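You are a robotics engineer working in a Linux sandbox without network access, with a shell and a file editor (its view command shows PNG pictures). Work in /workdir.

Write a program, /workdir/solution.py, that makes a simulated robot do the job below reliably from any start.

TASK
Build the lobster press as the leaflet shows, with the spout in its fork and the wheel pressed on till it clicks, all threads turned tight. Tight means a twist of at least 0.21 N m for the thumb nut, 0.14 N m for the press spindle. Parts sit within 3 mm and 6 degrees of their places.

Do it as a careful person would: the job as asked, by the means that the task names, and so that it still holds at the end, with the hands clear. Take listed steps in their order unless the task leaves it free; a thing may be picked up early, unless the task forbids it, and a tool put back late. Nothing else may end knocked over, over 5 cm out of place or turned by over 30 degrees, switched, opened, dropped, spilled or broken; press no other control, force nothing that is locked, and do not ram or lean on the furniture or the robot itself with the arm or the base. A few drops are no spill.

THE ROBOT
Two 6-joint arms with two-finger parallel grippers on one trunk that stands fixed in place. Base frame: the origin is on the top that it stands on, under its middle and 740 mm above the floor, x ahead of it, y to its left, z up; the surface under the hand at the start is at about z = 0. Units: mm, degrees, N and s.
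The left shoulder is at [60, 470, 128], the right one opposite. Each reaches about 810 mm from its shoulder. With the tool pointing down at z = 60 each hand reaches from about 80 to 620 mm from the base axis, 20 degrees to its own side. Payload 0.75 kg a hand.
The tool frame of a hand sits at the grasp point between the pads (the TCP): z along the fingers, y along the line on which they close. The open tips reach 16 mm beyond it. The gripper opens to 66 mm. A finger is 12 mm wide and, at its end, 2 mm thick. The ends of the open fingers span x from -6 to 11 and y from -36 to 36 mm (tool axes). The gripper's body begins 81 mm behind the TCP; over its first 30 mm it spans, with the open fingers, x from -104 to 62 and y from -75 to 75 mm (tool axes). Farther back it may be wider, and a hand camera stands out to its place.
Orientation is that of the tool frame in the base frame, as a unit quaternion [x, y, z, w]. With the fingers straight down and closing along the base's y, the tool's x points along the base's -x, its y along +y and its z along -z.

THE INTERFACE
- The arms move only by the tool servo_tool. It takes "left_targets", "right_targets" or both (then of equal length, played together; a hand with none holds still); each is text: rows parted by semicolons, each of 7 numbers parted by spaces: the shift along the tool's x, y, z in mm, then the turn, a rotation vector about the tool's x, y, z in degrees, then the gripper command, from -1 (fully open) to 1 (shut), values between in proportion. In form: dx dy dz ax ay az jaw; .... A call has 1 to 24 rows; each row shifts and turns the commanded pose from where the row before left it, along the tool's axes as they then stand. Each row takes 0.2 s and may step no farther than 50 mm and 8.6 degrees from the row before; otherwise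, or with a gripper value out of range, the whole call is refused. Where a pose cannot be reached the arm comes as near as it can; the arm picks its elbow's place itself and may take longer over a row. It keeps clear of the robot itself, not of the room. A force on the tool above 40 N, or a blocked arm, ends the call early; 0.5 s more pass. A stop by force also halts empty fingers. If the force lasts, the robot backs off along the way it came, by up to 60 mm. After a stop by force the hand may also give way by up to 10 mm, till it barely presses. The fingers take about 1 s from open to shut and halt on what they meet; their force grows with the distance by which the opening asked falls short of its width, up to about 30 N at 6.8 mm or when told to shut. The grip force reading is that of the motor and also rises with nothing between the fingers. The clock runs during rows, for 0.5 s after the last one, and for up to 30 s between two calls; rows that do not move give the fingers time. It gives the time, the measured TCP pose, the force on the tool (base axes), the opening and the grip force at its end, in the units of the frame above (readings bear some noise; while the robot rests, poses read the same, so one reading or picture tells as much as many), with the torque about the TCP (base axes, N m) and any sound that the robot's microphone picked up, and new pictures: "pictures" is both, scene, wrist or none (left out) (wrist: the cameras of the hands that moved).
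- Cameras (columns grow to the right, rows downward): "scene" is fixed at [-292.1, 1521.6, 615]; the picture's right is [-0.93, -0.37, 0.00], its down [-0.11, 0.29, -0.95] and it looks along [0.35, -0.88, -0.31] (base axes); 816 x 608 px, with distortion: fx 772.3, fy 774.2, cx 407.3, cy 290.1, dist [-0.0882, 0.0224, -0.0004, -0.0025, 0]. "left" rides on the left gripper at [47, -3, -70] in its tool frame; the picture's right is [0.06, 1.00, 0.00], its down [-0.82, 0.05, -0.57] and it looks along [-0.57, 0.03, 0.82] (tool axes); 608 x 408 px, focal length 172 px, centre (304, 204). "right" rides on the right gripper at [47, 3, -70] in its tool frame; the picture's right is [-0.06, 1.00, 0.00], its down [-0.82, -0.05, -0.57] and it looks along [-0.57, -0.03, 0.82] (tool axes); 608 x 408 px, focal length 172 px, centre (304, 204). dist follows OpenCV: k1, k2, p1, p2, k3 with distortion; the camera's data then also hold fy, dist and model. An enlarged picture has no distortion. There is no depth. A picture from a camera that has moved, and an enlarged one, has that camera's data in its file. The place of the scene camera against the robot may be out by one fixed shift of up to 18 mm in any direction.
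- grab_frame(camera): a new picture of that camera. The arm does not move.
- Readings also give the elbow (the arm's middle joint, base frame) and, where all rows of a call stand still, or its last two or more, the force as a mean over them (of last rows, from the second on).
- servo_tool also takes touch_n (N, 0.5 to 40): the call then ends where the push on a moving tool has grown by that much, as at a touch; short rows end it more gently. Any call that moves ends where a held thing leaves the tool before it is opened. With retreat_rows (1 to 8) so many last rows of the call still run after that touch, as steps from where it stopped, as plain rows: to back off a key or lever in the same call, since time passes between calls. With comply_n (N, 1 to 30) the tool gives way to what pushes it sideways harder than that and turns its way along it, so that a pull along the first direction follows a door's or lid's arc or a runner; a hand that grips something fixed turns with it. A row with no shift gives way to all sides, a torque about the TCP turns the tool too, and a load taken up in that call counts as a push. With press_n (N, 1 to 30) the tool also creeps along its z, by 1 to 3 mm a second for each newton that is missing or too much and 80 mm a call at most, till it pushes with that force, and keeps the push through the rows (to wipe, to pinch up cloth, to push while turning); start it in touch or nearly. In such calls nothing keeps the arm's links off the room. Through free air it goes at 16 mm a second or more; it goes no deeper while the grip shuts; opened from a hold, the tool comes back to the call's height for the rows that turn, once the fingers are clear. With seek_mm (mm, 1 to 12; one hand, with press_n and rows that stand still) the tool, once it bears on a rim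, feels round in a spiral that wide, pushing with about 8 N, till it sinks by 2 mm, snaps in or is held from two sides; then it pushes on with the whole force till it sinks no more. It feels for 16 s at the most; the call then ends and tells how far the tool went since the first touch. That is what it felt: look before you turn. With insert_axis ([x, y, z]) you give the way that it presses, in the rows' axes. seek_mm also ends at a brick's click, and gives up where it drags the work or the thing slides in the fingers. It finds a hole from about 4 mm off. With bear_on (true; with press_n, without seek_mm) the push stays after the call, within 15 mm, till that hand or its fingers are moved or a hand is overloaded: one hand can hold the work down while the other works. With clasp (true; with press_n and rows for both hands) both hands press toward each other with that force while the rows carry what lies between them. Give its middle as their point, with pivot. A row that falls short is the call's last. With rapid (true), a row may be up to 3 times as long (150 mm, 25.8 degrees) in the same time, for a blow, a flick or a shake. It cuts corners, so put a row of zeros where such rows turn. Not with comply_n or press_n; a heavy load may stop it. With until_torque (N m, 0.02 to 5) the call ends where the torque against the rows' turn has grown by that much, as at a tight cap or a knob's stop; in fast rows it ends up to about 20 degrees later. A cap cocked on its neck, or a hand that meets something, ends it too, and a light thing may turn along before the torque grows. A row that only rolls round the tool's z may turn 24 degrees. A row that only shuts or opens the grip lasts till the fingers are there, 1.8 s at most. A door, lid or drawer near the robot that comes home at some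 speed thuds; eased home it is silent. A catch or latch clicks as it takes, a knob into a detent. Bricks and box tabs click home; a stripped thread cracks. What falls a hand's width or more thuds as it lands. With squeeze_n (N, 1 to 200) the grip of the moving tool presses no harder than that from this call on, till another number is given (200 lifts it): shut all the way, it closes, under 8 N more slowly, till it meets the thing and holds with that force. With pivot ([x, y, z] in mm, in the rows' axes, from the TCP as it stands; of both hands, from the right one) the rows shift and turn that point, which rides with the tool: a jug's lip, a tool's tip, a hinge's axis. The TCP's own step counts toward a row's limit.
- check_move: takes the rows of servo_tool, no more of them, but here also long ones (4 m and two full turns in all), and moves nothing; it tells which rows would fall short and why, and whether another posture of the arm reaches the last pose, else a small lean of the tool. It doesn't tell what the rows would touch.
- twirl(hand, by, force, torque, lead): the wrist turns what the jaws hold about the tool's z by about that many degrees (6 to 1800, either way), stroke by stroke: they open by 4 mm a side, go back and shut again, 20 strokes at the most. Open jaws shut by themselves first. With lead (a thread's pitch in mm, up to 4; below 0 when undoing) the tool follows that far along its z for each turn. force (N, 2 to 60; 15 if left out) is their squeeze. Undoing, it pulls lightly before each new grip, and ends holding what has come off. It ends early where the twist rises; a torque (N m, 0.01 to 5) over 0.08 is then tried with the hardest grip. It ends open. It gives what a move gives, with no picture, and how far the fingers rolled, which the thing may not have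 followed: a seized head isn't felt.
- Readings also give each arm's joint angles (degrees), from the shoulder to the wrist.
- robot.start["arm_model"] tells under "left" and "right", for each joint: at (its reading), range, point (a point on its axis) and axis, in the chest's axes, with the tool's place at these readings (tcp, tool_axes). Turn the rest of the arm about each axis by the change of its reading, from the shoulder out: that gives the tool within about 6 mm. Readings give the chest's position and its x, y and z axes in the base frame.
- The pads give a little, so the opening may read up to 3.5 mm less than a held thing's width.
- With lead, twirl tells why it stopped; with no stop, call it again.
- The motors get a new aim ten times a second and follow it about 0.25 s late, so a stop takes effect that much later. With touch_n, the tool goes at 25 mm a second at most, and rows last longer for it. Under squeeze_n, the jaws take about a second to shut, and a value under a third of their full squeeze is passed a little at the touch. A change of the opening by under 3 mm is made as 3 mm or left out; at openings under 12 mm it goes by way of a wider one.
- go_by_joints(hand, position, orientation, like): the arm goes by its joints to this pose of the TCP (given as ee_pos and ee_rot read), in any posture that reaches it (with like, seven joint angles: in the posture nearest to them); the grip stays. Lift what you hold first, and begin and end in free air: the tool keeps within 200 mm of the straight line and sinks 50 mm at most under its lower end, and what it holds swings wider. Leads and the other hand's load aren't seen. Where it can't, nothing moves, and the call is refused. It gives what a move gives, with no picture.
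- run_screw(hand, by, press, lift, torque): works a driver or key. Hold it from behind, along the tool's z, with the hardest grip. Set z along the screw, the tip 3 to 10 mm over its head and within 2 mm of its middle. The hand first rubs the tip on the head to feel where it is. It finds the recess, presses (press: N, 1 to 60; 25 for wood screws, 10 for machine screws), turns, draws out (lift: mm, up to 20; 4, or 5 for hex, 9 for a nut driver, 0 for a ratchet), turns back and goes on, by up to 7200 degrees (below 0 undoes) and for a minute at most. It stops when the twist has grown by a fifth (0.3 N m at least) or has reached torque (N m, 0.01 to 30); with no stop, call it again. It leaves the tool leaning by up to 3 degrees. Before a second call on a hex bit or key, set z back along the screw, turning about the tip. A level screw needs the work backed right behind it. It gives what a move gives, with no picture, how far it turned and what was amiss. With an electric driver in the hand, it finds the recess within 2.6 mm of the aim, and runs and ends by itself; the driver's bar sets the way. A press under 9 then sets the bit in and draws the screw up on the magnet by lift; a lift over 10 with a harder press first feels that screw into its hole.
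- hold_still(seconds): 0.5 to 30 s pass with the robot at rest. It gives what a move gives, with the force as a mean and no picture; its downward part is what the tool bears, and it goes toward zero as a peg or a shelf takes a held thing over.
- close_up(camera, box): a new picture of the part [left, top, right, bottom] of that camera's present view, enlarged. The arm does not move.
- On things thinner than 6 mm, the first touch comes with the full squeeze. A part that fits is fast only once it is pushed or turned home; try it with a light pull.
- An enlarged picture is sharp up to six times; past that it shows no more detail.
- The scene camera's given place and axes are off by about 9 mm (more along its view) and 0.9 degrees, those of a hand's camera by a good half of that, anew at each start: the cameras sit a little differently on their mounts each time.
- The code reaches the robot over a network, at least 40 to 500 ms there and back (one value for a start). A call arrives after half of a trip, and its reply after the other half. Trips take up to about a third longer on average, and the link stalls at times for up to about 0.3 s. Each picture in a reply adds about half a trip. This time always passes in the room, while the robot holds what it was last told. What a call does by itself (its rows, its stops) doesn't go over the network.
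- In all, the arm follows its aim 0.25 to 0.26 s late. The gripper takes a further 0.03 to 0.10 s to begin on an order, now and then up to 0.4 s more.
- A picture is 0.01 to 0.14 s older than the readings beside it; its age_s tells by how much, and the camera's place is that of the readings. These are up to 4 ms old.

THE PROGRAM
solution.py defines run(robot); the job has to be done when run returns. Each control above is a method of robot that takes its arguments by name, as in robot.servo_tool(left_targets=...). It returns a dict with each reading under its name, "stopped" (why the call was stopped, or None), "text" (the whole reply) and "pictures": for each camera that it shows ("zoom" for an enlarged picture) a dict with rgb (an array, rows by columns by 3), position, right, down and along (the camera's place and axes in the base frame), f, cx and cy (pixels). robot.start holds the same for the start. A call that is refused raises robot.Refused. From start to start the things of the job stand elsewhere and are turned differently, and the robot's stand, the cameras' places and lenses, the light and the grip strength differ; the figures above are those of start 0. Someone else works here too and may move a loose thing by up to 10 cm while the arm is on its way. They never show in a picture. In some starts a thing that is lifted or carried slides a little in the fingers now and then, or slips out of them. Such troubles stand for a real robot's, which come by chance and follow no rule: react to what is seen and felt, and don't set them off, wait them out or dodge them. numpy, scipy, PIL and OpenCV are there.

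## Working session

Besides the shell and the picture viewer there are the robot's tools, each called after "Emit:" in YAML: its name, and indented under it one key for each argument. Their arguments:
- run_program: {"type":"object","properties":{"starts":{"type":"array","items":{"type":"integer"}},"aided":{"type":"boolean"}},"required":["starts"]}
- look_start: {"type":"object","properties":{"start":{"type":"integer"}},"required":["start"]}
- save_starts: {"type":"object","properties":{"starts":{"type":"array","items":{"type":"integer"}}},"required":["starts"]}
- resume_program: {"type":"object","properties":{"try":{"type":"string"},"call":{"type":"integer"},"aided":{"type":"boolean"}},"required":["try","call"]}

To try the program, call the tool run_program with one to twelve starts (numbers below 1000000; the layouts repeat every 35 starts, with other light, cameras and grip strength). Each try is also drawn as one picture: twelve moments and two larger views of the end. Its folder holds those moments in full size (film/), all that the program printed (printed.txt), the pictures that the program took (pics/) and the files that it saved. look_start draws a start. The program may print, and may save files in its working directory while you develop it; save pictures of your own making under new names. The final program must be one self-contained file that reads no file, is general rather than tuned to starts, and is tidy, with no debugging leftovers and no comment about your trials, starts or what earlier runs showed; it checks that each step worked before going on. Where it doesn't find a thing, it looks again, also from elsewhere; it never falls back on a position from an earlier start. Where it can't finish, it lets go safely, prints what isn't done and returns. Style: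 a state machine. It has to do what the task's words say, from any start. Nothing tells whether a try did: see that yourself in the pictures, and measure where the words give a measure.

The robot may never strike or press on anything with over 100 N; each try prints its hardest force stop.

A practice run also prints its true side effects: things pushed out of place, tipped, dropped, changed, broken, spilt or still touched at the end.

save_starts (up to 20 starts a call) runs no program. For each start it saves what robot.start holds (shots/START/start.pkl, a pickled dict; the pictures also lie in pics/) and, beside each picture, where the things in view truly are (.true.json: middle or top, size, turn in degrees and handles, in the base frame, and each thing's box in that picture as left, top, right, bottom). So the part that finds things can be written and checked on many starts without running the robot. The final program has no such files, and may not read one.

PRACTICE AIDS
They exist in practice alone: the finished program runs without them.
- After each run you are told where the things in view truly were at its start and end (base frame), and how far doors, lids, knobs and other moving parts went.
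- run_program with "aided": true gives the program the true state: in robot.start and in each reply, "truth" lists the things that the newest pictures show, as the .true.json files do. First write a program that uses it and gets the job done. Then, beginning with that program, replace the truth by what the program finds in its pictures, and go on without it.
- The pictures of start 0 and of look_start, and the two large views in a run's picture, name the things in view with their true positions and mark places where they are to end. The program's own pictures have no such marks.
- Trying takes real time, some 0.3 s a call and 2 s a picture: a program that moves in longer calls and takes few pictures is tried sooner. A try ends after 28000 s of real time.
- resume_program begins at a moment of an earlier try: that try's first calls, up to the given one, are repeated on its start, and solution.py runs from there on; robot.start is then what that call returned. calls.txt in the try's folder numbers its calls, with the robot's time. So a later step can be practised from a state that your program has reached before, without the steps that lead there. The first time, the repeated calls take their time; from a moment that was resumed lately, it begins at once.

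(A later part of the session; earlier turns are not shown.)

Emit:
resume_program:
  try: "030_start19"
  call: 550
  aided: true

```text
start 19: the program ran to its end; ended at 1056 s after 64 calls; force stops 0; side effects: lp spindle is still touched; picture: runs/031_start19/film.png
truly, at the start (base frame, mm): press base middle [370.0, 83.0, 92.0], turned 169.0 degrees; juice pot middle [295.0, 391.0, 35.0], turned -90.0 degrees; shell basket middle [263.0, 274.0, 46.0], turned -90.0 degrees; plunger middle [421.0, 396.0, 25.0], turned -90.0 degrees; column middle [453.0, -125.0, 72.0], turned -90.0 degrees; column middle [453.0, -200.0, 72.0], turned -90.0 degrees; yoke middle [368.0, -200.0, 25.0], turned -90.0 degrees; thumb nut middle [282.0, -190.0, 18.0], turned 0.0 degrees; thumb nut middle [299.0, -339.0, 14.0], turned 74.0 degrees; press spindle middle [396.0, -65.0, 17.0], turned 74.0 degrees; hand wheel middle [401.0, 278.0, 19.0], turned -90.0 degrees; peg drainer middle [363.0, -200.0, 17.0], turned -90.0 degrees; pot tray middle [333.0, 336.0, 8.0], turned -90.0 degrees; lobster press leaflet middle [621.0, 85.0, 133.0], turned -91.0 degrees
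truly, at the end (base frame, mm): press base middle [370.0, 83.0, 92.0], turned 169.0 degrees; juice pot middle [371.0, 84.0, 53.0], turned 170.0 degrees; shell basket middle [370.0, 80.0, 68.0], turned 64.0 degrees; plunger middle [370.0, 81.0, 111.0], turned 169.0 degrees; column middle [287.0, 99.0, 90.0], turned 34.0 degrees; column middle [454.0, 66.0, 90.0], turned 19.0 degrees; yoke middle [371.0, 83.0, 168.0], turned 169.0 degrees; thumb nut middle [287.0, 98.0, 185.0], turned -170.0 degrees; thumb nut middle [454.0, 67.0, 185.0], turned 82.0 degrees; press spindle middle [371.0, 83.0, 173.0], turned -70.0 degrees; hand wheel middle [401.0, 278.0, 19.0], turned -90.0 degrees; lobster press leaflet middle [621.0, 85.0, 133.0], turned -91.0 degrees; pot tray middle [333.0, 336.0, 8.0], turned -90.0 degrees; peg drainer middle [363.0, -200.0, 17.0], turned -90.0 degrees
```

```bash
cd /workdir; cat runs/031_*/dev.txt | cut -c1-170 | head -70
```

```text
restore /workdir/runs/030_start19/state_940.90.pkl 941.0
    truth [([371.0, 83.0, 185.0], -70.0, 0)] 
strokes left 268 552.0 lean 7.999999999999981
  #8 settle [0.8 0.6 -1.0 0.3 0.0 0.2] F [-0.4  0.6 -2.4]
    truth [([371.0, 83.0, 185.0], -70.0, 0)] 
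  #14 settle [-0.0 0.4 -1.4 0.2 0.2 -0.2] F [0.6 0.3 0.6]
    truth [([371.0, 83.0, 185.0], -70.0, 0)] 
    #18 at 552 turned 284 twist 0.01 w 28.9 F [-8.6  7.3  0.1] M [-0.32 -0.02  0.05] c [374.78  79.83 140.84]
  #23 settle [-0.0 0.1 -0.5 -0.1 0.2 -0.1] F [ 2.5 -3.7  0.9]
    truth [([371.0, 83.0, 182.0], 6.0, 0)] 
    #27 at 552 turned 568 twist -0.01 w 28.9 F [-8.8 11.1  0.5] M [-0.27 -0.04  0.03] c [375.28  79.89 137.69]
  #32 settle [-0.8 0.1 1.2 -0.2 -0.3 0.3] F [ 2.8 -1.6 -0.1]
    truth [([371.0, 83.0, 179.0], 83.0, 0)] 
    #36 at 552 turned 852 twist 0.04 w 28.7 F [-8.4  8.7 -0.5] M [-0.22 -0.06  0.07] c [374.89  79.85 134.53]
  #42 settle [-0.5 0.4 -2.0 0.1 0.2 0.5] F [ 1.7 -1.4  0.5]
    truth [([371.0, 83.0, 176.0], 162.0, 0)] 
   # 46 STOP stopped in row 6 (left hand): the torque grew by the amount asked; the commanded pose is now the measured one
    #46 at 492 turned 1076 twist -0.22 w 29.1 F [ 3.  -2.3  6.3] M [ 0.2   0.22 -0.26] c [375.12  80.12 132.04]
    #47 at 495 turned 1079 twist 0.24 w 29.1 F [-7.3  5.4 -0.2] M [-0.27 -0.26  0.29] c [375.34  79.92 132.01]
    #48 at 498 turned 1082 twist 0.28 w 29.1 F [-6.5  5.1  0. ] M [0.03 0.05 0.27] c [375.28  79.98 132.  ]
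    truth [([371.0, 83.0, 173.0], -65.0, 0)] 
== CHECKPOINT tight call 49 t 1044.3
   more 1085 0.29 w 29.1 []
   more 1088 0.29 w 29.1 []
   more 1091 0.24 w 28.9 []
   more 1094 0.27 w 28.7 []
   more 1097 0.29 w 28.7 []
   more 1100 0.45 w 28.7 []
   more 1103 0.52 w 28.9 []
   more 1106 0.44 w 29.1 []
   more 1109 0.38 w 29.1 []
   more 1112 0.20 w 28.9 []
   more 1115 0.21 w 28.7 []
   more 1118 0.25 w 28.7 []
   more 1121 0.39 w 28.7 []
   more 1124 0.45 w 28.9 []
    truth [([371.0, 83.0, 173.0], -70.0, 0)] 
```

```bash
cd /workdir; ls dev; wc -l dev/*.py
```

```text
a_geom.py
b.sh
b_kin.py
c_arm.py
caldata.pkl
caldata2.pkl
calls.py
cam.pkl
cp.sh
d_parts.py
df.py
dimfit.py
e1.py
e10.py
e11.py
e12.py
e13.py
e2.py
e3.py
e4.py
e5.py
e6.py
e7.py
e8.py
e9.py
e_room.py
f_calib.py
fake.py
fing.pkl
fits.py
g_find.py
h_grip.py
hooks.py
i_work.py
j_screw.py
k0.py
mk.py
models0.py
mont.py
rec.py
show.py
sub.py
t_find.py
t_plan.py
truthroom.py
util.py
x0.py
   464 dev/a_geom.py
    82 dev/b_kin.py
   181 dev/c_arm.py
     9 dev/calls.py
   216 dev/d_parts.py
    21 dev/df.py
    41 dev/dimfit.py
    18 dev/e1.py
     9 dev/e10.py
    29 dev/e11.py
    23 dev/e12.py
    14 dev/e13.py
    16 dev/e2.py
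    45 dev/e3.py
    32 dev/e4.py
    36 dev/e5.py
    17 dev/e6.py
    28 dev/e7.py
    10 dev/e8.py
    16 dev/e9.py
   112 dev/e_room.py
   103 dev/f_calib.py
    34 dev/fake.py
     6 dev/fits.py
    67 dev/g_find.py
   137 dev/h_grip.py
    39 dev/hooks.py
   155 dev/i_work.py
   109 dev/j_screw.py
    82 dev/k0.py
     8 dev/mk.py
    48 dev/models0.py
    11 dev/mont.py
    65 dev/rec.py
     6 dev/show.py
     2 dev/sub.py
    21 dev/t_find.py
    19 dev/t_plan.py
    15 dev/truthroom.py
    81 dev/util.py
    11 dev/x0.py
  2438 total
```

```bash
cd /workdir; cat dev/a_geom.py dev/b_kin.py
```

```text
import numpy as np
import cv2
from scipy.spatial import ConvexHull
from scipy.spatial.transform import Rotation

cv2.setNumThreads(1)
UP = np.array([0.0, 0.0, 1.0])


# ------------------------------------------------------------------ poses

def turn(v):
    """Rotation matrix of a rotation vector (radians)."""
    return cv2.Rodrigues(np.asarray(v, float))[0]


def turn_of(R):
    """Rotation vector (radians) of a rotation matrix."""
    return Rotation.from_matrix(R).as_rotvec()


def about(axis, degrees):
    return turn(unit(axis) * np.radians(degrees))


def unit(v):
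    v = np.asarray(v, float)
    return v / np.maximum(np.linalg.norm(v, axis=-1, keepdims=True), 1e-12)


def pose(p=(0, 0, 0), R=None):
    T = np.eye(4)
    T[:3, 3] = p
    if R is not None:
        T[:3, :3] = R
    return T


def upright(p, yaw=0.0):
    return pose(p, about(UP, yaw))


def inverse(T):
    return pose(-T[:3, :3].T @ T[:3, 3], T[:3, :3].T)


def apply(T, points):
    return np.asarray(points, float) @ T[:3, :3].T + T[:3, 3]


def nudged(T, d):
    """T shifted by d[:3] and turned about its own origin by d[3:], both in the outer axes."""
    return pose(T[:3, 3] + d[:3], turn(d[3:]) @ T[:3, :3])


def gap(A, B):
    """The nudge that takes pose A to pose B."""
    return np.r_[B[:3, 3] - A[:3, 3], turn_of(B[:3, :3] @ A[:3, :3].T)]


def heading(v):
    return float(np.degrees(np.arctan2(v[1], v[0])))


def level(degrees):
    return np.array([np.cos(np.radians(degrees)), np.sin(np.radians(degrees)), 0.0])


def wrap(degrees):
    return (degrees + 180.0) % 360.0 - 180.0


def angle(a, b):
    return float(np.degrees(np.arccos(np.clip(unit(a) @ unit(b), -1, 1))))


def swing(a, b):
    """The least rotation that takes direction a to direction b."""
    return about(np.cross(unit(a), unit(b)) + 1e-12, angle(a, b))


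def facing(yaw, lean=0.0):
    """Tool axes with the fingers down, leaning toward yaw, and the camera looking that way."""
    z = level(yaw) * np.sin(np.radians(lean)) - UP * np.cos(np.radians(lean))
    y = np.cross(UP, level(yaw))
    return np.column_stack([np.cross(y, z), y, z])


# ------------------------------------------------------------------ shapes

class Lathe:
    """A turned body. Its profile runs anticlockwise in (radius, height); a third entry marks a sharp ring."""

    def __init__(self, profile, frame=None, step=4.0, outline=True):
        self.frame = np.eye(4) if frame is None else frame
        self.back = inverse(self.frame)
        rz = np.array([p[:2] for p in profile], float)
        self.a, self.d = rz[:-1], np.diff(rz, axis=0)
        out = unit(self.d[:, ::-1] * [1, -1])
        rings = []
        for i, p in enumerate(profile):
            if len(p) > 2:
                count = int(np.clip(2 * np.pi * p[0] / step + 0.37, 14, 60))
                normal = unit(out[max(i - 1, 0)] + out[min(i, len(out) - 1)])
                rings += [(p[0], p[1], *normal, 2 * np.pi * k / count) for k in range(count)]
        r, z, nr, nz, phi = np.array(rings).reshape(-1, 5).T
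        c, s = np.cos(phi), np.sin(phi)
        self.ring = (np.c_[r * c, r * s, z], np.c_[-s, c, 0 * c], np.c_[nr * c, nr * s, nz])
        limbs = []
        for a, d, n in zip(self.a, self.d, out):
            length = np.linalg.norm(d)
            if outline and n[0] > 0.25 and length > 1.4:
                count = int(np.clip(length / step * 1.5 + 0.63, 1, 30))
                limbs += [(*(a + d * (k + 0.5) / count), *n, side) for k in range(count) for side in (-1, 1)]
        self.limbs = np.array(limbs).reshape(-1, 5).T

    def edges(self, eye):
        """Edge points as seen from the eye: place, normal of the plane of sight, outward normal."""
        e = apply(self.back, eye)
        r, z, nr, nz, side = self.limbs
        cosine = (nr * r + nz * (z - e[2])) / (nr * max(np.hypot(e[0], e[1]), 1e-6))
        phi = np.arctan2(e[1], e[0]) + side * np.arccos(np.clip(cosine, -1, 1))
        c, s = np.cos(phi), np.sin(phi)
        normal = np.c_[nr * c, nr * s, nz]
        points, tangents, outward = self.ring
        sight = np.vstack([unit(np.cross(points - e, tangents)), normal])
        outward = np.vstack([outward, normal * np.where(np.abs(cosine) < 1, 1, -1)[:, None]])
        R = self.frame[:3, :3]
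        return apply(self.frame, np.vstack([points, np.c_[r * c, r * s, z]])), sight @ R.T, outward @ R.T

    def hides(self, points, eye):
        """Which points this body hides from the eye."""
        p, e = apply(self.back, points), apply(self.back, eye)
        v = e - p
        tall = np.abs(self.d[:, 1]) > 1e-9
        hidden = np.zeros(len(p), bool)
        with np.errstate(all="ignore"):
            a, d = self.a[~tall], self.d[~tall]
            t = (a[:, 1] - p[:, 2:]) / v[:, 2:]
            s = (np.hypot(p[:, :1] + t * v[:, :1], p[:, 1:2] + t * v[:, 1:2]) - a[:, 0]) / d[:, 0]
            hidden |= ((t > 0) & (t < 1) & (s >= 0) & (s <= 1)).any(1)
            a, d = self.a[tall], self.d[tall]
            slope = d[:, 0] / d[:, 1]
            r0, r1 = a[:, 0] + slope * (p[:, 2:] - a[:, 1]), slope * v[:, 2:]
            A = (v[:, :2] ** 2).sum(1)[:, None] - r1 * r1
            B = (v[:, :2] * p[:, :2]).sum(1)[:, None] - r0 * r1
            root = np.sqrt(B * B - A * ((p[:, :2] ** 2).sum(1)[:, None] - r0 * r0))
            for t in ((-B - root) / A, (-B + root) / A):
                s = (p[:, 2:] + t * v[:, 2:] - a[:, 1]) / d[:, 1]
                hidden |= ((t > 0) & (t < 1) & (s >= 0) & (s <= 1)).any(1)
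        return hidden


class Block:
    """A convex body given by its corners, grown by `rounding`. `keep` picks the edges that show well."""

    def __init__(self, corners, frame=None, step=4.0, keep=None, margin=1.0, rounding=0.0):
        self.points = apply(np.eye(4) if frame is None else frame, corners)
        self.rounding = rounding
        hull = ConvexHull(self.points)
        planes = hull.equations
        found = {}
        for i, (face, neighbours) in enumerate(zip(hull.simplices, hull.neighbors)):
            for k, j in enumerate(neighbours):
                if j > i and planes[i, :3] @ planes[j, :3] < 0.97:
                    found[tuple(sorted(np.delete(face, k)))] = np.r_[planes[i, :3], planes[j, :3]]
        rows = []
        for (i, j), faces in sorted(found.items()):
            a, b = self.points[i], self.points[j]
            length, along = np.linalg.norm(b - a) - 2 * margin, unit(b - a)
            count = int(np.clip(length / step + 0.63, 0, 40)) if keep is None or keep(along) else 0
            rows += [np.r_[a + along * (margin + length * (k + 0.5) / count), along, faces] for k in range(count)]
        self.creases = np.hsplit(np.array(rows).reshape(-1, 12), 4)
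        planes = np.unique(planes.round(6), axis=0)
        self.normals, self.offsets = planes[:, :3], planes[:, 3] - 0.4 * rounding

    def edges(self, eye):
        points, tangents, one, other = self.creases
        sight, outward = unit(np.cross(points - eye, tangents)), unit(one + other)
        if self.rounding:
            rim = (one * (points - eye)).sum(1) * (other * (points - eye)).sum(1) < 0
            sight = sight * np.sign((sight * outward).sum(1))[:, None]
            points = points + np.where(rim[:, None], self.rounding * sight, -outward)
        return points, sight, outward

    def hides(self, points, eye):
        start = points @ self.normals.T + self.offsets
        rate = (eye @ self.normals.T + self.offsets) - start
        rate = np.where(np.abs(rate) < 1e-9, 1e-9, rate)
        t = -start / rate
        return np.where(rate < 0, t, 0).max(1).clip(0) < np.where(rate > 0, t, 1).min(1).clip(None, 1)


class Torus(Lathe):
    def __init__(self, radius, tube, height):
        ring = np.linspace(0, 2 * np.pi, 13)
        super().__init__(list(zip(radius + tube * np.cos(ring), height + tube * np.sin(ring))), outline=False)
        phi = np.repeat(np.arange(48) * np.pi / 24, 2)
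        self.tube, self.side = tube, np.tile([1, -1], 48)[:, None]
        self.core = np.c_[radius * np.cos(phi), radius * np.sin(phi), np.full(96, height)]
        self.tangents = np.c_[-np.sin(phi), np.cos(phi), np.zeros(96)]

    def edges(self, eye):
        normals = unit(np.cross(self.core - eye, self.tangents)) * self.side
        return self.core + self.tube * normals, normals, normals


class Dome(Lathe):
    """The upper half of an ellipsoid that stands at a height."""

    def __init__(self, radius, rise, height):
        arc = np.linspace(0, np.pi / 2, 10)
        super().__init__(list(zip(0.98 * radius * np.cos(arc), height + 0.98 * rise * np.sin(arc))), outline=False)
        self.axes, self.centre = np.array([radius, radius, rise]), height * UP

    def edges(self, eye):
        e = (eye - self.centre) / self.axes
        u = unit(np.cross(e, UP) + 1e-9)
        phi = np.arange(36)[:, None] * np.pi / 18
        rim = e / (e @ e) + np.sqrt(max(1 - 1 / (e @ e), 0)) * (np.cos(phi) * u + np.sin(phi) * np.cross(unit(e), u))
        normals = unit(rim / self.axes)
        return self.centre + rim * self.axes, normals, normals


class Wire:
    """Bare edges that hide nothing; each has its two ends, its outward normal and its number of points."""

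    def __init__(self, lines):
        rows = [np.r_[a + (b - a) * (k + 0.5) / count, unit(b - a), out]
                for a, b, out, count in lines for k in range(count)]
        self.points, self.tangents, self.outward = np.hsplit(np.array(rows), 3)

    def edges(self, eye):
        return self.points, unit(np.cross(self.points - eye, self.tangents)), self.outward

    def hides(self, points, eye):
        return np.zeros(len(points), bool)


def box(x, y, z):
    return [(a, b, c) for a in x for b in y for c in z]


class Model:
    """A thing made of several bodies, in its own frame."""

    def __init__(self, *shapes):
        self.shapes = shapes

    def all_edges(self, eye):
        parts = [s.edges(eye) for s in self.shapes]
        return tuple(np.vstack([p[k] for p in parts]) for k in range(3))

    def hides(self, points, eye):
        hidden = np.zeros(len(points), bool)
        for s in self.shapes:
            hidden[~hidden] = s.hides(points[~hidden], eye)
        return hidden


# ------------------------------------------------------------------ pictures

class View:
    """A picture with the pose of its camera (x right, y down, z along the view)."""

    def __init__(self, picture, camera):
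        self.rgb = np.asarray(picture["rgb"])
        self.f, self.centre = float(picture["f"]), np.array([picture["cx"], picture["cy"]], float) - 0.5
        self.size = np.array(self.rgb.shape[1::-1])
        self.camera = camera
        self.screens = []
        self.tone = cv2.GaussianBlur(np.log(self.rgb.astype(np.float32) + 25.0), (0, 0), 0.8)

    @property
    def eye(self):
        return self.camera[:3, 3]

    def local(self, points):
        return (np.asarray(points, float) - self.eye) @ self.camera[:3, :3]

    def pixels(self, points):
        c = self.local(points)
        return self.centre + self.f * c[..., :2] / np.maximum(c[..., 2:], 1e-3)

    def inside(self, pixels, margin=0):
        return ((pixels > margin) & (pixels < self.size - 1 - margin)).all(-1)

    def rays(self, pixels):
        d = (np.asarray(pixels, float) - self.centre) / self.f
        return np.concatenate([d, np.ones_like(d[..., :1])], -1) @ self.camera[:3, :3].T

    def on_level(self, pixels, z):
        d = self.rays(pixels)
        return self.eye + d * ((z - self.eye[2]) / np.minimum(d[..., 2], -1e-3))[..., None]

    def outline(self, model, T, others=(), whole=False):
        """The model's visible edge points: index, place, pixel and normal; `whole` ignores the frame and fingers."""
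        eye = apply(inverse(T), self.eye)
        points, sight, outward = model.all_edges(eye)
        world = apply(T, points)
        pixels = self.pixels(world)
        index = np.flatnonzero((whole | self.inside(pixels, 3)) & (self.local(world)[:, 2] > 10))
        lifted = points[index] + 0.25 * outward[index]
        shown = ~model.hides(lifted, eye)
        index, lifted = index[shown], apply(T, lifted[shown])
        for other, where in () if whole else (*others, *self.screens):
            if other is not model or where is not T:
                back = inverse(where)
                shown = ~other.hides(apply(back, lifted), apply(back, self.eye))
                index, lifted = index[shown], lifted[shown]
        sight = sight[index] * np.where((sight[index] * outward[index]).sum(1) < 0, -1, 1)[:, None]
        normals = unit((sight @ T[:3, :3].T @ self.camera[:3, :3])[:, :2])
        return index, world[index], pixels[index], normals

    def covered(self, things, shrink=4):
        """A mask of the pixels at which these posed models are in the way."""
        u, v = np.meshgrid(*(np.arange(0.5 * shrink, n, shrink) - 0.5 for n in self.size))
        far = self.eye + 1500 * self.rays(np.c_[u.ravel(), v.ravel()])
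        mask = np.zeros(len(far), bool)
        for model, T in things:
            mask |= model.hides(apply(inverse(T), far), apply(inverse(T), self.eye))
        mask = cv2.dilate(mask.reshape(u.shape).astype(np.uint8), np.ones((3, 3), np.uint8))
        return cv2.resize(mask, tuple(self.size), interpolation=cv2.INTER_NEAREST) > 0

    def sample(self, image, pixels):
        p = np.ascontiguousarray(pixels, np.float32)
        return cv2.remap(image, p, None, cv2.INTER_LINEAR, borderMode=cv2.BORDER_REPLICATE)

    def contrast(self, pixels, normals, reach):
        """Edge strength along each normal, from -reach to reach pixels."""
        steps = np.arange(-reach - 1, reach + 2)
        line = pixels[:, None] + steps[None, :, None] * normals[:, None]
        side = 1.5 * normals[:, None, ::-1] * [1, -1]
        rows = [self.sample(self.tone, line + k * side) for k in (-1, 0, 1)]
        mean = sum(rows) / 3
        across = np.linalg.norm(mean[:, 2:] - mean[:, :-2], axis=-1)
        along = np.linalg.norm(rows[2] - rows[0], axis=-1)[:, 1:-1]
        return np.maximum(across - 0.5 * along, 0)


def nearest_edges(strength, spread):
    """For each row of edge strengths: the offset of the likeliest edge, and a weight for it."""
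    reach = strength.shape[1] // 2
    before, middle, after = strength[:, :-2], strength[:, 1:-1], strength[:, 2:]
    offsets = np.arange(1 - reach, reach)
    merit = np.where((middle >= before) & (middle > after), middle / (middle + 0.08), 0)
    merit = merit * np.sqrt(middle / (middle.max(1, keepdims=True) + 1e-6))
    best = (merit * np.exp(-0.5 * (offsets / spread) ** 2)).argmax(1)
    rows = np.arange(len(best))
    a, b, c = before[rows, best], middle[rows, best], after[rows, best]
    fine = np.clip(0.5 * (a - c) / np.minimum(a - 2 * b + c, -1e-6), -0.5, 0.5)
    return offsets[best] + fine, np.where(b > 0.025, merit[rows, best], 0)


def edge_maps(view):
    """How much each pixel looks like an edge, for eight directions of its normal."""
    if not hasattr(view, "maps"):
        gx, gy = (cv2.Sobel(view.tone, cv2.CV_32F, *d, scale=0.25) for d in ((1, 0), (0, 1)))
        xx, xy, yy = ((a * b).sum(2) for a, b in ((gx, gx), (gx, gy), (gy, gy)))
        size = np.maximum(np.sqrt(xx + yy) - 0.02, 0)
        size, twice = size / (size + 0.06), np.arctan2(2 * xy, xx - yy)
        maps = [size * np.maximum(np.cos(twice - k * np.pi / 4), 0) ** 2 for k in range(8)]
        view.clear = ~view.covered(view.screens)
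        view.maps = {0: [m * view.clear for m in maps]}
    return view.maps


def spread_maps(view, radius):
    maps = edge_maps(view)
    if radius not in maps:
        disc = cv2.getStructuringElement(cv2.MORPH_ELLIPSE, (2 * radius + 1,) * 2)
        wide = [cv2.GaussianBlur(cv2.dilate(m, disc), (0, 0), 0.3 + 0.5 * radius) for m in maps[0]]
        clutter = cv2.blur(sum(wide) / 8, (4 * radius + 5,) * 2)
        maps[radius] = np.array([w - 0.8 * clutter for w in wide], np.float16)
    return maps[radius]


def sweep(view, model, T, shifts, step, most=120):
    """How well the model's edges match the picture at each of these shifts of T, about `step` mm apart."""
    _, points, _, normals = view.outline(model, T, whole=True)
    if len(points) < 12:
        return np.zeros(len(shifts))
    every = np.linspace(0, len(points) - 1, min(most, len(points))).astype(int)
    local, normals = view.local(points[every]).astype(np.float32), normals[every]
    radius = int(np.clip(round(0.5 * step * view.f / np.median(local[:, 2])), 1, 6))
    maps = spread_maps(view, radius)
    bins = np.round(np.arctan2(normals[:, 1], normals[:, 0]) * 8 / np.pi).astype(int) % 8
    c = local[None] + (shifts @ view.camera[:3, :3]).astype(np.float32)[:, None]
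    p = np.rint(view.centre.astype(np.float32) + np.float32(view.f) * c[..., :2] / np.maximum(c[..., 2:], 1))
    x, y = np.clip(p[..., 0], 0, view.size[0] - 1).astype(int), np.clip(p[..., 1], 0, view.size[1] - 1).astype(int)
    seen = view.inside(p) & view.clear[y, x]
    return (maps[bins, y, x].astype(np.float32) * seen).sum(1) / np.maximum(seen.sum(1), 0.7 * len(every))


def lattice(reach, step, u=(1, 0, 0), v=(0, 1, 0)):
    """Shifts in a square of the plane of u and v."""
    a = np.arange(-round(reach / step), round(reach / step) + 1) * step
    return (a[:, None, None] * np.array(u, float) + a[None, :, None] * np.array(v, float)).reshape(-1, 3)


class Fit:
    """A fitted pose, the share of the model's edges found at it, and what the edges tell about it."""

    def __init__(self, T, share, count, information, pull):
        self.T, self.share, self.count, self.information, self.pull = T, share, count, information, pull


def belief(shift, tilt, yaw=None, height=None):
    """Information matrix of a pose known to these spreads (mm and degrees)."""
    spreads = [shift, shift, shift if height is None else height,
               *np.radians([tilt, tilt, tilt if yaw is None else yaw])]
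    return np.diag(np.array(spreads) ** -2.0)


def measure(view, model, T, others, spread):
    """Edge points, how each one's pixel moves with it, and where and how clearly the picture has its edge."""
    _, points, pixels, normals = view.outline(model, T, others)
    if len(points) < 4:
        return np.zeros((0, 3)), np.zeros((0, 3)), np.zeros(0), np.zeros(0)
    miss, weight = nearest_edges(view.contrast(pixels, normals, int(2.5 * spread) + 2), spread)
    c = view.local(points)
    slope = np.c_[normals, -(normals * c[:, :2]).sum(1) / c[:, 2]] * (view.f / c[:, 2:])
    return points, slope @ view.camera[:3, :3].T, miss, weight


def lever(points, slope, origin):
    """How the pixels move with a nudge about this origin."""
    return np.c_[slope, np.cross(points - origin, slope)]


def robust_step(J, miss, weight, spread, prior, pull):
    """The step that best explains the misses while outliers lose their weight, and its information."""
    d = np.zeros(J.shape[1])
    for _ in range(6):
        w = weight / (1 + ((miss - J @ d) / (0.6 * spread)) ** 2) ** 2 / (1.0 + 0.25 * spread ** 2)
        information = J.T @ (J * w[:, None])
        d = np.linalg.solve(information + prior, J.T @ (w * miss) + prior @ pull)
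    return d, information


def refine(views, model, T, prior, others=(), spreads=(6, 4, 2.5, 1.5, 1.2), expected=None):
    """Pull the model's pose onto the edges in the pictures; spreads are the search widths in pixels."""
    expected = T if expected is None else expected
    for spread in spreads:
        points, slope, miss, weight = (np.concatenate(a) for a in
                                       zip(*(measure(view, model, T, others, spread) for view in views)))
        if len(miss) < 4:
            return Fit(T, 0.0, 0, np.zeros((6, 6)), np.zeros(6))
        J = lever(points, slope, T[:3, 3])
        d, information = robust_step(J, miss, weight, spread, prior, gap(T, expected))
        T = nudged(T, d)
    share = float(np.mean((np.abs(miss - J @ d) < 1.3) & (weight > 0.15)))
    return Fit(T, share, len(miss), information, prior @ gap(expected, T))


def search(view, model, poses, shifts, step, prior, others=(), keep=3):
    """Tries each pose at each shift, refines the likeliest few and gives the fit that holds best."""
    scores = [sweep(view, model, T, shifts, step) for T in poses]
    fits = []
    for k in np.argsort([-s.max() for s in scores])[:keep]:
        T = pose(poses[k][:3, 3] + shifts[scores[k].argmax()], poses[k][:3, :3])
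        width = np.clip(step * view.f / max(view.local(T[:3, 3])[2], 30), 3, 12)
        fits.append(refine([view], model, T, prior, others, np.geomspace(width, 1.2, 6)))
    return max(fits, key=lambda fit: fit.share * min(fit.count, 0.6 * max(f.count for f in fits)))
from a_geom import *


# ------------------------------------------------------------------ kinematics

def spun(axis, a):
    """Rotation matrices about one of the three axes, for an array of angles in radians."""
    i, j = (axis + 1) % 3, (axis + 2) % 3
    R = np.zeros(np.shape(a) + (3, 3))
    R[..., axis, axis] = 1
    R[..., i, i] = R[..., j, j] = np.cos(a)
    R[..., j, i], R[..., i, j] = np.sin(a), -np.sin(a)
    return R


class Linkage:
    """Waist, shoulder, elbow, forearm roll, wrist pitch and roll of one arm; angles in radians."""

    JOINTS = [0, 1, 3, 4, 5, 6]
    WAIST = np.radians(77)

    def __init__(self, model, chest):
        points = np.array(model["point"])[self.JOINTS] + chest
        self.shoulder = points[1]
        mirror = np.sign(model["axis"][0][2])
        self.signs = np.array([mirror, 1, 1, mirror, 1, mirror])
        self.limits = np.sort(np.radians(model["range"])[self.JOINTS] * self.signs[:, None])
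        self.limits[0] = np.clip(self.limits[0], -self.WAIST, self.WAIST)
        self.upper, self.fore = np.linalg.norm(points[2] - points[1]), np.linalg.norm(points[4] - points[2])
        self.hand = np.linalg.norm(model["tcp"] + chest - points[4])
        self.first = self.angles(model["at"])
        rise = points[2] - points[1]
        self.bend = np.arctan2(rise @ level(np.degrees(self.first[0])), rise[2]) - self.first[1]

    def angles(self, reading):
        return np.radians(reading)[self.JOINTS] * self.signs

    def chain(self, q):
        """The elbow's place, the wrist's place and the tool's pose."""
        q = np.moveaxis(np.asarray(q, float), -1, 0)
        waist = spun(2, q[0])
        elbow = self.shoulder + self.upper * (waist @ spun(1, q[1] + self.bend))[..., 2]
        forearm = waist @ spun(1, q[1] + q[2])
        wrist = elbow + self.fore * forearm[..., 2]
        T = np.zeros(q.shape[1:] + (4, 4))
        T[..., :3, :3] = forearm @ spun(2, q[3]) @ spun(1, q[4]) @ spun(2, q[5])
        T[..., :3, 3], T[..., 3, 3] = wrist + self.hand * T[..., :3, 2], 1
        return elbow, wrist, T

    def forward(self, q):
        return self.chain(q)[2]

    def jacobian(self, q):
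        T = self.forward(q)
        return np.column_stack([gap(T, other) for other in self.forward(q + 1e-5 * np.eye(6))]) / 1e-5

    def solve(self, T):
        """The joint angles, elbow up, that come nearest to these tool poses."""
        w = T[..., :3, 3] - self.hand * T[..., :3, 2] - self.shoulder
        waist, far = np.arctan2(w[..., 1], w[..., 0]), np.linalg.norm(w, axis=-1)
        fold = np.arccos(np.clip((far ** 2 - self.upper ** 2 - self.fore ** 2) / (2 * self.upper * self.fore), -1, 1))
        upper = np.arccos(w[..., 2] / far) - np.arctan2(self.fore * np.sin(fold), self.upper + self.fore * np.cos(fold))
        R = np.swapaxes(spun(2, waist) @ spun(1, upper + fold), -1, -2) @ T[..., :3, :3]
        return np.stack([waist, upper - self.bend, fold + self.bend, np.arctan2(R[..., 1, 2], R[..., 0, 2]),
                         np.arccos(np.clip(R[..., 2, 2], -1, 1)), np.arctan2(R[..., 2, 1], -R[..., 2, 0])], -1)

    def strain(self, q):
        """A cost for postures near a joint's end, a straight elbow or a straight wrist; infinite beyond them."""
        room = np.degrees(np.minimum(q - self.limits[:, 0], self.limits[:, 1] - q))
        room[..., 2] = np.minimum(room[..., 2], 2.0 * (np.degrees(q[..., 2] - self.bend) - 8))
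        room[..., 3] = np.minimum(room[..., 3], 125 - np.degrees(np.abs(q[..., 3])))
        room[..., 4] = np.minimum(room[..., 4], np.degrees(q[..., 4]) - 8)
        cost = (np.maximum(1 - room / [12, 20, 50, 50, 25, 25], 0) ** 2).sum(-1)
        return np.where(room.min(-1) < 4, np.inf, cost)

    def burden(self, q, weight):
        """A cost for postures from which the shoulder can barely raise the arm and a load (N); infinite beyond."""
        elbow, wrist, tool = self.chain(q)
        out = spun(2, q[..., 0])[..., 0] / 1000
        levers = [((p - self.shoulder) * out).sum(-1) for p in (elbow, wrist, tool[..., :3, 3])]
        torque = 9.6 * levers[0] + 8.25 * levers[1] + (3.8 + weight) * levers[2]
        return np.where(torque > 11.4, np.inf, np.maximum((torque - 10.5) / 0.5, 0) ** 2)
```

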